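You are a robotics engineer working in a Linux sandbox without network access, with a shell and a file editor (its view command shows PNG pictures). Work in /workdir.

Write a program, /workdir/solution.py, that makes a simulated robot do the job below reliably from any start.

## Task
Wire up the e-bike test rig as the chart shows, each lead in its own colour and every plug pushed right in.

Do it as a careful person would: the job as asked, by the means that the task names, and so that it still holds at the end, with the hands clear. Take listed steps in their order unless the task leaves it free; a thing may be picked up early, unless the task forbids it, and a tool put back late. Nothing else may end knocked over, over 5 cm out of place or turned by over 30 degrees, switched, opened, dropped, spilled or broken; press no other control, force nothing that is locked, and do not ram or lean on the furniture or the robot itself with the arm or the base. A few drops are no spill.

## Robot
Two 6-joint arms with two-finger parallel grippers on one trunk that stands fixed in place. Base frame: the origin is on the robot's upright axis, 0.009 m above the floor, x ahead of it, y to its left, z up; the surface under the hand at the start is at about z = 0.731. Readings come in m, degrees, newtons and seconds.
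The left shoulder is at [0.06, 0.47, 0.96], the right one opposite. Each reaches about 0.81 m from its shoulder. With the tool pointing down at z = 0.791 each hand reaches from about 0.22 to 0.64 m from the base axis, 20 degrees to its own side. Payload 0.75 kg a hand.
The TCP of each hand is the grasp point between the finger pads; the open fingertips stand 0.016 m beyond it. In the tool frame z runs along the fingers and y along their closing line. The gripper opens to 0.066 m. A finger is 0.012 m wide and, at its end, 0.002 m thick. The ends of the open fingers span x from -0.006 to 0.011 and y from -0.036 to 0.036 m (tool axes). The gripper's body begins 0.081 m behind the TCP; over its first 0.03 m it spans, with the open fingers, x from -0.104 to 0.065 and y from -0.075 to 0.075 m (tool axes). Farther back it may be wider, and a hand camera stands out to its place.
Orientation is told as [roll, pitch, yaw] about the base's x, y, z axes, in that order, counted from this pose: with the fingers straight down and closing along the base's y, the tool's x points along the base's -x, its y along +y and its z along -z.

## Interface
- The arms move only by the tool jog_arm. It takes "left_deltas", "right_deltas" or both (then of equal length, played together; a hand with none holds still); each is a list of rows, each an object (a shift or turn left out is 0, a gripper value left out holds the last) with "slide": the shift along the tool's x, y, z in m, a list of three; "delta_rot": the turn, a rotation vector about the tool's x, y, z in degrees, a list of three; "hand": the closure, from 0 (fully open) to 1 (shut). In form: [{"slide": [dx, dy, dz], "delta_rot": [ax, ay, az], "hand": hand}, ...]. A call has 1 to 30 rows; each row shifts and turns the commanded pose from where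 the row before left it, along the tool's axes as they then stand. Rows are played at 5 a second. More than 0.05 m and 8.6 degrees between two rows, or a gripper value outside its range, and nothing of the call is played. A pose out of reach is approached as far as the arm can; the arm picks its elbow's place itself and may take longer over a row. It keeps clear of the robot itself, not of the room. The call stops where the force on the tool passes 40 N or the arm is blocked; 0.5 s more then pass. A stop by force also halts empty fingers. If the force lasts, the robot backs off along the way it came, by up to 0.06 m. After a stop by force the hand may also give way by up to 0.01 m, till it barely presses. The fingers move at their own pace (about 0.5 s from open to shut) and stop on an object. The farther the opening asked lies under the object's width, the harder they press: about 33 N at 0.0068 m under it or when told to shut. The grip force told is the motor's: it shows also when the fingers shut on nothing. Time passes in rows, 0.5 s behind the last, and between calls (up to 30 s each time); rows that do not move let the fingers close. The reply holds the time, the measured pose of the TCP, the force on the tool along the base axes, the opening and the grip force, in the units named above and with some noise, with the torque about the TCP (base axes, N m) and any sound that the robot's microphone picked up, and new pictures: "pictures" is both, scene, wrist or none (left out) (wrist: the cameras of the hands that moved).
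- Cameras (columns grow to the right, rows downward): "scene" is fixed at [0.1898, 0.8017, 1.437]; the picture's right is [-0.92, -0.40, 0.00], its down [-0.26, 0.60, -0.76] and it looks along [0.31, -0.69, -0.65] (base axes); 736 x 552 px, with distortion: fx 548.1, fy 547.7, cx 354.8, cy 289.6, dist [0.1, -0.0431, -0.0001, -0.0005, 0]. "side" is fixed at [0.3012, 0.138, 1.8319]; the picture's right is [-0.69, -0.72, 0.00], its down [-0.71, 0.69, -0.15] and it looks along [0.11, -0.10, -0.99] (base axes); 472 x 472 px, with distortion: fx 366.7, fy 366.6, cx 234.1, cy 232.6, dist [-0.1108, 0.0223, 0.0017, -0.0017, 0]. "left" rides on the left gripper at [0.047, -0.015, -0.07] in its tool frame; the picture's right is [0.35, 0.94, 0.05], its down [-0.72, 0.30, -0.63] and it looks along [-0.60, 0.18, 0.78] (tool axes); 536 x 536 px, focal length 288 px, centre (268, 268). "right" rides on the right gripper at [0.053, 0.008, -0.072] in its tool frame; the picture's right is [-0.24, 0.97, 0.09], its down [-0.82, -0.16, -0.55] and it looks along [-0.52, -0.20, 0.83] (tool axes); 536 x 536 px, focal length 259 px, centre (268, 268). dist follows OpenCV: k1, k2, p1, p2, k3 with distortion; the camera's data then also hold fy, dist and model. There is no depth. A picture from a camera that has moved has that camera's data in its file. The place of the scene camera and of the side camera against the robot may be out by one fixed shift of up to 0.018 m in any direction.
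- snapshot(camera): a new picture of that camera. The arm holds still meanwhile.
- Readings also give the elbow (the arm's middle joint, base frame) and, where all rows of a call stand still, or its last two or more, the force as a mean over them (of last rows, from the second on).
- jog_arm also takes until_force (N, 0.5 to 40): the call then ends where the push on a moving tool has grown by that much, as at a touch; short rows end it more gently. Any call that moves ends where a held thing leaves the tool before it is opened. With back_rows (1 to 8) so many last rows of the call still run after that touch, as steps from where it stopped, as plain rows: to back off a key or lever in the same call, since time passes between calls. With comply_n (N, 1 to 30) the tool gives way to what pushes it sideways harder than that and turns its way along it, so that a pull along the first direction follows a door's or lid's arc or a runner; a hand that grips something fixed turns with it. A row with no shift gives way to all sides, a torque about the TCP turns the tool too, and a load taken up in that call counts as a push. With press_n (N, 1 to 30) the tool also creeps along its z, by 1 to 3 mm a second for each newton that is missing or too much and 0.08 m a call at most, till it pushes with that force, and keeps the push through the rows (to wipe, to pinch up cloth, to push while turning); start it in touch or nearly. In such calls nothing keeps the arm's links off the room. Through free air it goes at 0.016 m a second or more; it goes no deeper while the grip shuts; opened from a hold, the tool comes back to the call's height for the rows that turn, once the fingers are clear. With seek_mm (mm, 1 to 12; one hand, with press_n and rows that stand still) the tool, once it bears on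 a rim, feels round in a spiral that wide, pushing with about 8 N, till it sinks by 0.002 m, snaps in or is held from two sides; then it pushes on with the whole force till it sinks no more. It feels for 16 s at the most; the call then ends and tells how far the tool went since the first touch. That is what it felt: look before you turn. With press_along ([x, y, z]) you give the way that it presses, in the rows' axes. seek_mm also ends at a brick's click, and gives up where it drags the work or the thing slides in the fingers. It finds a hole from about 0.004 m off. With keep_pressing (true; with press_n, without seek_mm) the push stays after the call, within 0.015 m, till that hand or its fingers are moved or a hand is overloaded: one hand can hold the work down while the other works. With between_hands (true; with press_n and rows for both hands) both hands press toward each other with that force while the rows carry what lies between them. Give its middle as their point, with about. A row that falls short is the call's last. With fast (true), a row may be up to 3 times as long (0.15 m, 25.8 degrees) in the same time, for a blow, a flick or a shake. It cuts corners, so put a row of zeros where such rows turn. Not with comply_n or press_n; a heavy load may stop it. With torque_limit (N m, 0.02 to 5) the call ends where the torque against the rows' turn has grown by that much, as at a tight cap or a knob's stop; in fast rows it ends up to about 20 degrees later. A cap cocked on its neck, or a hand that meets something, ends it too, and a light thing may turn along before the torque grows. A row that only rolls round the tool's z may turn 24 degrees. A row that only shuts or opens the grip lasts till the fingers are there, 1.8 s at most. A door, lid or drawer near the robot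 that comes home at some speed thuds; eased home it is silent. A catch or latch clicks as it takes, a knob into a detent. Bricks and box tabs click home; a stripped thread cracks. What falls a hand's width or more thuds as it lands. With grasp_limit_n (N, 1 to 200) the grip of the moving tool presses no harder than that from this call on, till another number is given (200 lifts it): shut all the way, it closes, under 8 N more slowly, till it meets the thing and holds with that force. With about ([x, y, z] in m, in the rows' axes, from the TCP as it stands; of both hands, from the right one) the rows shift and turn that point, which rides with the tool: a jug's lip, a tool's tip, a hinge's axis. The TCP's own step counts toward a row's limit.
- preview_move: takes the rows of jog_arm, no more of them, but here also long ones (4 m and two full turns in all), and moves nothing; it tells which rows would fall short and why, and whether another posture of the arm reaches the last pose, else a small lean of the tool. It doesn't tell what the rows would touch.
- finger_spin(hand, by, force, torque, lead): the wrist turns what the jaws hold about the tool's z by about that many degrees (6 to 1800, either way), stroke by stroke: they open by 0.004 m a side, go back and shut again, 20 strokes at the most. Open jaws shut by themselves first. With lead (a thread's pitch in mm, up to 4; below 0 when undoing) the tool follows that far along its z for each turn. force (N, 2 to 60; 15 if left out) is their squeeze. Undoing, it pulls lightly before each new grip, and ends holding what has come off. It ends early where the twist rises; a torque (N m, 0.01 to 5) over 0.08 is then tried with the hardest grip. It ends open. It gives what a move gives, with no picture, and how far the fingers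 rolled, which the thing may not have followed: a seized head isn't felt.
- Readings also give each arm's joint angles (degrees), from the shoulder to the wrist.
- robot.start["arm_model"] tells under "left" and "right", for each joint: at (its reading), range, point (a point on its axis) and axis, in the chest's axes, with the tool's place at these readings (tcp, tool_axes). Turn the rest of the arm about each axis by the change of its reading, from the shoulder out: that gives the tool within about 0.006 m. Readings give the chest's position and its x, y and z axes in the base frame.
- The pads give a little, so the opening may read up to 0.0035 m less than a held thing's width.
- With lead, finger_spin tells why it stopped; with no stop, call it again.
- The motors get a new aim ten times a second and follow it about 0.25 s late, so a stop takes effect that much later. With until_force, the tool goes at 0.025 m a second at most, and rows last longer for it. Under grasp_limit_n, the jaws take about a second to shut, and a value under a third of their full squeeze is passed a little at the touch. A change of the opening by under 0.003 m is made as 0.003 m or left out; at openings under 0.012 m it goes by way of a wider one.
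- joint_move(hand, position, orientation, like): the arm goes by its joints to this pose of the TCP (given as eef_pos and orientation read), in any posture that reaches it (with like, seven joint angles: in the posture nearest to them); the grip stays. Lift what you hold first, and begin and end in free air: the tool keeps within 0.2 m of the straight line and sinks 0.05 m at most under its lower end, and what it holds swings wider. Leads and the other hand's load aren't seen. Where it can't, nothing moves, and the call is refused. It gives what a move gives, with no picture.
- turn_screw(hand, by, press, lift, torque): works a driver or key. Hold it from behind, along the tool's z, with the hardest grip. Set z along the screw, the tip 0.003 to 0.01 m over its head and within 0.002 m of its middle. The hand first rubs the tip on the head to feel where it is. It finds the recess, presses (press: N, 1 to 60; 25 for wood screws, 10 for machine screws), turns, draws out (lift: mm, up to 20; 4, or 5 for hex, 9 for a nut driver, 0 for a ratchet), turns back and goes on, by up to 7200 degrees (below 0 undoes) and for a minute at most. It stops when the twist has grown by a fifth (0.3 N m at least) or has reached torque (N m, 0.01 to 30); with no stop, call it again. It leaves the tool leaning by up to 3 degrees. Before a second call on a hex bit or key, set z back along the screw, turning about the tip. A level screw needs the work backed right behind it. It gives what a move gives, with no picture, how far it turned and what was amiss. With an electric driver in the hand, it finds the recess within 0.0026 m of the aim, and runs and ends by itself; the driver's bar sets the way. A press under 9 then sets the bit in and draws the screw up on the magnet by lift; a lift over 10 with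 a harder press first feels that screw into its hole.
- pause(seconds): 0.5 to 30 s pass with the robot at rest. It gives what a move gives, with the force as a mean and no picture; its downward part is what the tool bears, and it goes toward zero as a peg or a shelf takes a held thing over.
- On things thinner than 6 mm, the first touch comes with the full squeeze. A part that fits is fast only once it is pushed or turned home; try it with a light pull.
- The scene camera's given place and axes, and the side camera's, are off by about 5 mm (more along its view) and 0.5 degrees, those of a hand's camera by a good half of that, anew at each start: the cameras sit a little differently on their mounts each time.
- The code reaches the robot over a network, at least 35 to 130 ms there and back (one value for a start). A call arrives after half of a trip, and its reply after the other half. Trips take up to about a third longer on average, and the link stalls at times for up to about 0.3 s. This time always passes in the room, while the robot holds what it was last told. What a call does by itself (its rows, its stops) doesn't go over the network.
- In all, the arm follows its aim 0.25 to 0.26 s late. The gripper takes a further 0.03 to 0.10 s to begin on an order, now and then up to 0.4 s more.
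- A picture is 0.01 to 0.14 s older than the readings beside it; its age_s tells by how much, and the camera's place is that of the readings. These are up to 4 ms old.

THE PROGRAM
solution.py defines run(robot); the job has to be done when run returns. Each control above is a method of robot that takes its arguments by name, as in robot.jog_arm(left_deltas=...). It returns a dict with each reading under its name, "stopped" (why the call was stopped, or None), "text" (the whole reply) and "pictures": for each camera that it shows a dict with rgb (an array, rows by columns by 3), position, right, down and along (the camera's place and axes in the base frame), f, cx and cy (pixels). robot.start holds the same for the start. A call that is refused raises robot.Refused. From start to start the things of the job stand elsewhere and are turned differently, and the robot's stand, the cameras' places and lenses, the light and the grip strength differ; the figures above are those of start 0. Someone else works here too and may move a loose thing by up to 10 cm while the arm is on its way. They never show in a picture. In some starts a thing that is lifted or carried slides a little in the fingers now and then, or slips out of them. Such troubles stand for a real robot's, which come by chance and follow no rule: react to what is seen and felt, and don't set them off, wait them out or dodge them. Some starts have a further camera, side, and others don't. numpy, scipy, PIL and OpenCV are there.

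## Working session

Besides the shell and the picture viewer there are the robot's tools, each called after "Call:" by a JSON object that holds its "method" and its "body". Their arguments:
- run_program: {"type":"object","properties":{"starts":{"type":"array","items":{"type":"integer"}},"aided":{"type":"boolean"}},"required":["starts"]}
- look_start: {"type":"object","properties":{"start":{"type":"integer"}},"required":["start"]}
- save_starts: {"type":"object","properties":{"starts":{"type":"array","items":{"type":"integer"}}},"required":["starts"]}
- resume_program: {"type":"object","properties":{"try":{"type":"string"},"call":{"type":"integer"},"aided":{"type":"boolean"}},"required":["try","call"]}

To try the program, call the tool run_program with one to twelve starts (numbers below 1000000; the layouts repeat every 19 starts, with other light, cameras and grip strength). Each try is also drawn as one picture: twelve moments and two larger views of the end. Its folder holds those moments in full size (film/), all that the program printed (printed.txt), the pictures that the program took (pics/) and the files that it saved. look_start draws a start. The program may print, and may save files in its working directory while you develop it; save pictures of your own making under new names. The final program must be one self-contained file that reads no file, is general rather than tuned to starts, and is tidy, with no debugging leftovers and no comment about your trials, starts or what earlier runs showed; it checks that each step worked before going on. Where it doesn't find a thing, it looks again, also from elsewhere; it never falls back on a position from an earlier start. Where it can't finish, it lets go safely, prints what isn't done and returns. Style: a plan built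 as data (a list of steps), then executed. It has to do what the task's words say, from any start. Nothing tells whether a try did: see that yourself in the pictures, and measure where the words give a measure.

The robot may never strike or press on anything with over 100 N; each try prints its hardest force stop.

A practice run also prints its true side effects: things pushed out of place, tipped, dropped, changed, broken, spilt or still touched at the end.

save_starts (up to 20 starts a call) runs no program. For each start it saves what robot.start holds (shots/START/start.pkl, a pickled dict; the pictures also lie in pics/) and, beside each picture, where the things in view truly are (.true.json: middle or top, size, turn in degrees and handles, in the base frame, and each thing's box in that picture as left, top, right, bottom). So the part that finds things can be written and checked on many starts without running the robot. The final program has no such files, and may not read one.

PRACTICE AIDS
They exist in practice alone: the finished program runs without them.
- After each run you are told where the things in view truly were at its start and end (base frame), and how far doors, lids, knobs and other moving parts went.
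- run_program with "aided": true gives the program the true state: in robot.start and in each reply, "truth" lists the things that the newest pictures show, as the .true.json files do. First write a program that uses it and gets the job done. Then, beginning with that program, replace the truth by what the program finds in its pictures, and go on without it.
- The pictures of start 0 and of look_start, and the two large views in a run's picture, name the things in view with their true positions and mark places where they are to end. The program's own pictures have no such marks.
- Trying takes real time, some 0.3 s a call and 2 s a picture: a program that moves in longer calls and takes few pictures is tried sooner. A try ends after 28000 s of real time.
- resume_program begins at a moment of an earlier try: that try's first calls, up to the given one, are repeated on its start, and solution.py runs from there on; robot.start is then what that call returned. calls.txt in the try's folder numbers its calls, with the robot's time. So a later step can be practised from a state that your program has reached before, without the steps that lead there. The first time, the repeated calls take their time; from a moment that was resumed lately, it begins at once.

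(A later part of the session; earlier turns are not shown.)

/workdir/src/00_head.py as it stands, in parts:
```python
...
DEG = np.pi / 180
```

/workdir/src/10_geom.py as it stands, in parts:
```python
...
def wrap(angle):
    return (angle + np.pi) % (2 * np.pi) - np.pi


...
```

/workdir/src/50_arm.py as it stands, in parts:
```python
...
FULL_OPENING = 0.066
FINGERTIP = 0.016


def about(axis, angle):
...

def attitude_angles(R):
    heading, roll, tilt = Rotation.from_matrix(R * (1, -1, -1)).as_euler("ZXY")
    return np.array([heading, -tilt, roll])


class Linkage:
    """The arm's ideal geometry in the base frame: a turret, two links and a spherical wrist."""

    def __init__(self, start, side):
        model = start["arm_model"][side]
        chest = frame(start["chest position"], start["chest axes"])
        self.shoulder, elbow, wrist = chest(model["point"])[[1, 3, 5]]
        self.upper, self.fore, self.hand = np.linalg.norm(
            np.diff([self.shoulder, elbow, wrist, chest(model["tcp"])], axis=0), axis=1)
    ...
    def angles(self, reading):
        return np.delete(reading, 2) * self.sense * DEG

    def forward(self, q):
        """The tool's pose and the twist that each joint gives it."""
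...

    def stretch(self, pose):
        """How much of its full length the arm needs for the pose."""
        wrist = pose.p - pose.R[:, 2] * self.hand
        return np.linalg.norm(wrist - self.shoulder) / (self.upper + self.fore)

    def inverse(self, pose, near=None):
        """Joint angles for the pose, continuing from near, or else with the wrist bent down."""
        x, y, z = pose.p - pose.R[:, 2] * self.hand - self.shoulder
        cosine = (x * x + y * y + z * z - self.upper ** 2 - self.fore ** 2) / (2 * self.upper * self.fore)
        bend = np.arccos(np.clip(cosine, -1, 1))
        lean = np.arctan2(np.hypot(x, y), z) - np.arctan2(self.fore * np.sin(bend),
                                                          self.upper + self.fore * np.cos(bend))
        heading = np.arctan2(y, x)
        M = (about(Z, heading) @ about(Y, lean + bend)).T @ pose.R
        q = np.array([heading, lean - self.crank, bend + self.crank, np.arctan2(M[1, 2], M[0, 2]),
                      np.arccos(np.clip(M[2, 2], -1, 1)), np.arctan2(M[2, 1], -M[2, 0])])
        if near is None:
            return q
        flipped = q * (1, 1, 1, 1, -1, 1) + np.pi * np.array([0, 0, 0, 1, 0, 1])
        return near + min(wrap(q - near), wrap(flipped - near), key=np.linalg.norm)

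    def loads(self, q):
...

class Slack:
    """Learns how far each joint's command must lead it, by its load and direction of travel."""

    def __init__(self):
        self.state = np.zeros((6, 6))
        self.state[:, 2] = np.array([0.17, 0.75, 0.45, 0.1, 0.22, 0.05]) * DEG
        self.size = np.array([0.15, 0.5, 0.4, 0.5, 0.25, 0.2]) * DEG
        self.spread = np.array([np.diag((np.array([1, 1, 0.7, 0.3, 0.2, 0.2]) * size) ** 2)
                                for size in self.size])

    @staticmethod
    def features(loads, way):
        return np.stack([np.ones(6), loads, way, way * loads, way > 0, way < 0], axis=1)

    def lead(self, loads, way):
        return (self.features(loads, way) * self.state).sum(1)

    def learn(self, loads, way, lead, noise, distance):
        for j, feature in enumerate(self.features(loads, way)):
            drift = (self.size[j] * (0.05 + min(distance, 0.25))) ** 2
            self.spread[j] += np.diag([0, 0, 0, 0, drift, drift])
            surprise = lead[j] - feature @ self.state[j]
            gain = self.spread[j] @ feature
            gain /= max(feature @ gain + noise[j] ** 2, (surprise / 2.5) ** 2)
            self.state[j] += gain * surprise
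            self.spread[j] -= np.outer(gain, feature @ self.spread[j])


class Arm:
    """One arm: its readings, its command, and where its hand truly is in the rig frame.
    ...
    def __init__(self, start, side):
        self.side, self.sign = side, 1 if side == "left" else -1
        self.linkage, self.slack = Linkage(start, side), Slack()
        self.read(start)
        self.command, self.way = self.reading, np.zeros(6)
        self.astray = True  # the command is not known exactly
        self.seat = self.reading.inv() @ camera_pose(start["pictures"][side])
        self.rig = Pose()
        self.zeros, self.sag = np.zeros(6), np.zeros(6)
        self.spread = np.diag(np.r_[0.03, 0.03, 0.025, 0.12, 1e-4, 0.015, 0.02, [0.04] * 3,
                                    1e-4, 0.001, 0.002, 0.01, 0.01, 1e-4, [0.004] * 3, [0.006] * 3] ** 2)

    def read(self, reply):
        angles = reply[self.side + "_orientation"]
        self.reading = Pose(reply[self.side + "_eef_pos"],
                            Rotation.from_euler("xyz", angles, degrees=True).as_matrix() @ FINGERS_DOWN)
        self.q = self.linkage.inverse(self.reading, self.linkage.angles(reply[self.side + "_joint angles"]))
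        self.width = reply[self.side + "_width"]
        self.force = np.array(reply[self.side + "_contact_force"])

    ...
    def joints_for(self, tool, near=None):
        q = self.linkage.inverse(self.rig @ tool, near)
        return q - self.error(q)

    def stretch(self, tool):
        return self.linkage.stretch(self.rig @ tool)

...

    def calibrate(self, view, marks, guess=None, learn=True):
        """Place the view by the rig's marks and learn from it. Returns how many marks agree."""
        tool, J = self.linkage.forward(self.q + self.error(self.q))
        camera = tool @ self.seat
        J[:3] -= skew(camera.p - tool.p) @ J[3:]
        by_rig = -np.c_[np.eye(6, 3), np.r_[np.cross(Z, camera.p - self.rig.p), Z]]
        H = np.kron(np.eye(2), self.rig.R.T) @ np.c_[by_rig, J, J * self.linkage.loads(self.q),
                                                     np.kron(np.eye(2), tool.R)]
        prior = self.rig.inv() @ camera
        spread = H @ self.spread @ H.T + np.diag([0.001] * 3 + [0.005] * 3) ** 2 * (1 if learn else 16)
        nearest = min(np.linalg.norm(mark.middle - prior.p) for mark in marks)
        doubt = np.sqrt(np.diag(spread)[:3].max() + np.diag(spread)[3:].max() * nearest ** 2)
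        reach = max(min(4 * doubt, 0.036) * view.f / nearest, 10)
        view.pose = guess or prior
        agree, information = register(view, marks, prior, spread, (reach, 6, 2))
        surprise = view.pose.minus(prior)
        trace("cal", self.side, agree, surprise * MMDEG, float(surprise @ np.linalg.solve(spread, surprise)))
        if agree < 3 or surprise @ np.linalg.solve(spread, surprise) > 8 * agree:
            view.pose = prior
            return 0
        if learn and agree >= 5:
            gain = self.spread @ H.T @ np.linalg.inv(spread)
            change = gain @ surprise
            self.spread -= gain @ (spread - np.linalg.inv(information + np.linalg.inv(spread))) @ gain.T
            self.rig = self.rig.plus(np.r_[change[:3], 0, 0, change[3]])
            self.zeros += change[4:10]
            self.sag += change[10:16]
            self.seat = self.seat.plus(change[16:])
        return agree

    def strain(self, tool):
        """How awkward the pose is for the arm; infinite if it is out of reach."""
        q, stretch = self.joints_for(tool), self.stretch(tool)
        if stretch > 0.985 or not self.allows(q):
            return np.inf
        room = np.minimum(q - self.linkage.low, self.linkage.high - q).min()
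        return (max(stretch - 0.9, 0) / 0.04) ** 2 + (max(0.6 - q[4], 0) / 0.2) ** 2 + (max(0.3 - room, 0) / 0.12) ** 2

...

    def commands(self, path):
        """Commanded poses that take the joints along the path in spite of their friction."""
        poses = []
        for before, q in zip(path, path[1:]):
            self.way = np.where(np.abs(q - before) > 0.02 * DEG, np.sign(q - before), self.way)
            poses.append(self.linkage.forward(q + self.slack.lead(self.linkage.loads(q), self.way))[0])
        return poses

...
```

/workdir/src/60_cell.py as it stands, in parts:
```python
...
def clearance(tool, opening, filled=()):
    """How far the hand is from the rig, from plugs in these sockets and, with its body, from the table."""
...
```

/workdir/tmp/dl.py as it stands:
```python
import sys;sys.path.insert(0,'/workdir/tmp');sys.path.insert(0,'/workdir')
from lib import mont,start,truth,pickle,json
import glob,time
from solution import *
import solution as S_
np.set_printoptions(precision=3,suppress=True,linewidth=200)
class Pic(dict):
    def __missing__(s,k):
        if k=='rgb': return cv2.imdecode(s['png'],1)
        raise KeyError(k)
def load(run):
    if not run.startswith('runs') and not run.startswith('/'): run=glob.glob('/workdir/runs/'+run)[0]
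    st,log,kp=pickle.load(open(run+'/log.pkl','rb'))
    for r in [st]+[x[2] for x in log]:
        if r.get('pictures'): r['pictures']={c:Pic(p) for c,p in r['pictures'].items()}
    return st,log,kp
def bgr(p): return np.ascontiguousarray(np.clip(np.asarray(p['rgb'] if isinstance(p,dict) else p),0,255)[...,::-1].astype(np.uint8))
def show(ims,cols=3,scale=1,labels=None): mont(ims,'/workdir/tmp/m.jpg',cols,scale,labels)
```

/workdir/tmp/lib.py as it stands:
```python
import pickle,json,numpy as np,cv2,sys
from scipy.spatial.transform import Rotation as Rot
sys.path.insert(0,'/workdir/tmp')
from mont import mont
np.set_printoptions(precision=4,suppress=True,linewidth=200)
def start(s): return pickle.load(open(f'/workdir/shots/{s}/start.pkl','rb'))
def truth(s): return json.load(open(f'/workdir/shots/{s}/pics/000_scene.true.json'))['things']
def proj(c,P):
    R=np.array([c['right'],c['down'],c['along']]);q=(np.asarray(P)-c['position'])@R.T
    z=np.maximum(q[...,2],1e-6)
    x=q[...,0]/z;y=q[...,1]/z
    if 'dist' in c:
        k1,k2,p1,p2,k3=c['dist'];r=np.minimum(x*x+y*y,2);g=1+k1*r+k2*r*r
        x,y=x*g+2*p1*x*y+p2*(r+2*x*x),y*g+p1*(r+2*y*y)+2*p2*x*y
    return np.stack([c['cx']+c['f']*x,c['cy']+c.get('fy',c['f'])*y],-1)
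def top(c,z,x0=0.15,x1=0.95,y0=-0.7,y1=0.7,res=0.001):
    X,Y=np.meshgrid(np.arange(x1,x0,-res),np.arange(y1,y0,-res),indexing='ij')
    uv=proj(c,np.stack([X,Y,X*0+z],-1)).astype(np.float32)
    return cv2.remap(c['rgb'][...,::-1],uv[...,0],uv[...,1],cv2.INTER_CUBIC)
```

View /workdir/runs/012_start0/film.png

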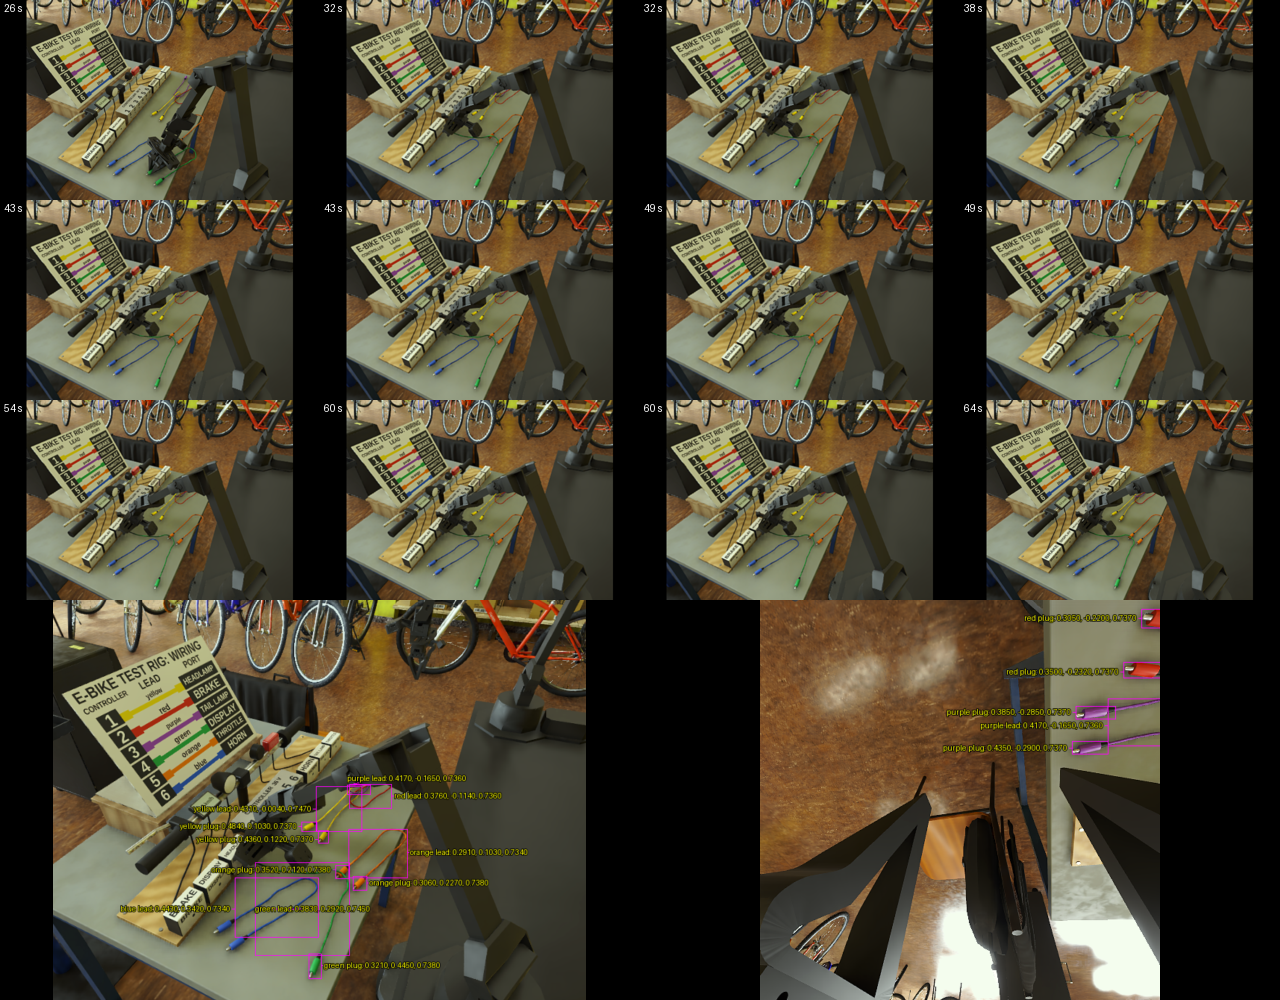

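```bash
cd /workdir && cp -r src tmp/src_old && python3 - <<'E'
import re
s=open('src/50_arm.py').read()
a=s.index("def attitude_angles");b=s.index("class Linkage")
s=s[:a]+'''def flipped(q):
    """The same pose with the wrist turned over and bent the other way."""
    return wrap(q * (1, 1, 1, 1, -1, 1) + np.pi * np.array([0, 0, 0, 1, 0, 1]))


def winding(q0, q1):
    """About how far the hand turns round the vertical between two postures."""
    return abs((q1 - q0) @ (1, 0, 0, -1, 0, -1))


'''+s[b:]
a=s.index("    def stretch(self, pose):");b=s.index("    def inverse(")
s=s[:a]+s[b:]
s=s.replace('''        flipped = q * (1, 1, 1, 1, -1, 1) + np.pi * np.array([0, 0, 0, 1, 0, 1])
        return near + min(wrap(q - near), wrap(flipped - near), key=np.linalg.norm)
''','''        return near + min(wrap(q - near), wrap(flipped(q) - near), key=np.linalg.norm)
''')
a=s.index("class Slack")
s=s[:a].rstrip('\n')+'''

    def room(self, q):
        """How far the joints are from their limits, and the elbow from being nearly straight."""
        return min(np.minimum(q - self.low, self.high - q).min(), q[2] - self.crank - 14 * DEG)

    def strain(self, q):
        """How awkward the posture is; infinite if it is out of reach."""
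        room = self.room(q)
        if room < 5 * DEG:
            return np.inf
        return (max(0.35 - room, 0) / 0.12) ** 2 + (max(0.35 - abs(q[4]), 0) / 0.08) ** 2

    def route(self, q0, q1, arch=0.0):
        """Postures that take the TCP straight or in an arch to the second, the wrist turning evenly."""
        first, last = self.forward(q0)[0].p, self.forward(q1)[0].p
        parts = np.linspace(0, 1, 2 + int(max(np.linalg.norm(last - first) / 0.02, np.abs(q1 - q0).max() / 0.07)))
        path = [q0]
        for t in parts[1:-1]:
            q = path[-1] + (q1 - q0) * parts[1]
            for _ in range(4):
                tool, J = self.forward(q)
                miss = first + t * (last - first) + arch * np.sin(np.pi * t) * Z - tool.p
                q[:3] += np.linalg.solve(J[:3, :3].T @ J[:3, :3] + 1e-4 * np.eye(3), J[:3, :3].T @ miss)
                q[2] = max(q[2], self.crank + 16 * DEG)
            path.append(q)
        return np.array(path + [q1])


'''+s[a:]
a=s.index("    def stretch(self, tool):");b=s.index("    def calibrate(")
s=s[:a]+'''    def postures(self, *tools):
        """For either wrist posture that reaches all these nearby poses: its strain and last joint angles."""
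        usual = self.linkage.inverse(self.rig @ tools[0])
        for near in (usual, flipped(usual)):
            if self.linkage.room(near) > 0:
                joints = [self.joints_for(tool, near) for tool in tools]
                strain = max(map(self.linkage.strain, joints)) + 0.7 * (near is not usual)
                if strain < np.inf:
                    yield strain, joints[-1]

    def give(self, point, force):
        """By how much the command must be ahead for this point of the tool to press with this force."""
        tool, J = self.linkage.forward(self.q)
        force = self.rig.R @ force
        return J @ (J.T @ np.r_[force, np.cross(tool.R @ point, force)] / JOINT_STIFFNESS)

'''+s[b:]
a=s.index("    def strain(self, tool):");b=s.index("    def commands(")
s=s[:a]+s[b:]
s=s.replace("FINGERTIP = 0.016\n","FINGERTIP = 0.016\nJOINT_STIFFNESS = np.array([45, 265, 235, 80, 170, 50])  # N m per radian\n")
s=s.replace("""        self.seat = self.reading""","""        self.held = None  # the plug in the fingers, in the tool frame
        self.seat = self.reading""")
open('src/50_arm.py','w').write(s)
E
cd tmp; cat stiff.py; python3 - <<'E'
from dl import *
import timeit
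st,log,kp=load('009*');a=Arm(st,'left');P=a.tool
print(timeit.timeit(lambda:a.joints_for(P),number=1000),timeit.timeit(lambda:a.linkage.inverse(P),number=1000),timeit.timeit(lambda:a.linkage.forward(a.q),number=1000),timeit.timeit(lambda:clearance(P,.03,[.1,.2]),number=1000))
E
```

```text
from dl import *
def leads(run,h):
    st,log,kp=load(run);a=Arm(st,h);C=None;D=[]
    for i,(n,k,r,_) in enumerate(log):
        if n=='joint_move' and k['hand']==h: C=Pose(k['position'],Rotation.from_euler('xyz',k['orientation'],degrees=True).as_matrix()@FINGERS_DOWN)
        elif C is not None and h+'_deltas' in k:
            for row in k[h+'_deltas']: C=C@Pose(row.get('slide',[0,0,0]),turn(np.array(row.get('delta_rot',[0,0,0]))*DEG))
        else: continue
        a.read(r);J=a.linkage.forward(a.q)[1]
        W=np.r_[r.get(h+'_mean force',r[h+'_contact_force']),r[h+'_wrist_torque']]
        D.append((i+1,a.linkage.inverse(C,a.q)-a.q,-J.T@W,a.linkage.loads(a.q),a.q.copy()))
    return [np.array(x) for x in zip(*D)]
if __name__=='__main__':
  for run,h in(('009_start0','left'),('008_start0','left'),('008_start4','left'),('008_start4','right')):
    i,l,t,g,q=leads(run,h);out=[]
    for j in range(6):
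        A=np.c_[t[:,j],np.ones(len(i)),g[:,j]];c=np.linalg.lstsq(A,l[:,j],rcond=None)[0]
        out.append(f'K {1/c[0]:.0f} off {c[1]/DEG:.2f} g {c[2]/DEG:.2f} rms {np.std(l[:,j]-A@c)/DEG:.2f}')
    print(run,h,*out,sep='\n  ')
    if run[2]=='9':
        for k in range(len(i)): print(i[k],np.round(l[k]/DEG,2),np.round(t[k],2),np.round(q[k]/DEG))
0.09308828499979427 0.023491938000006485 0.044175397999424604 0.1453729109998676
```

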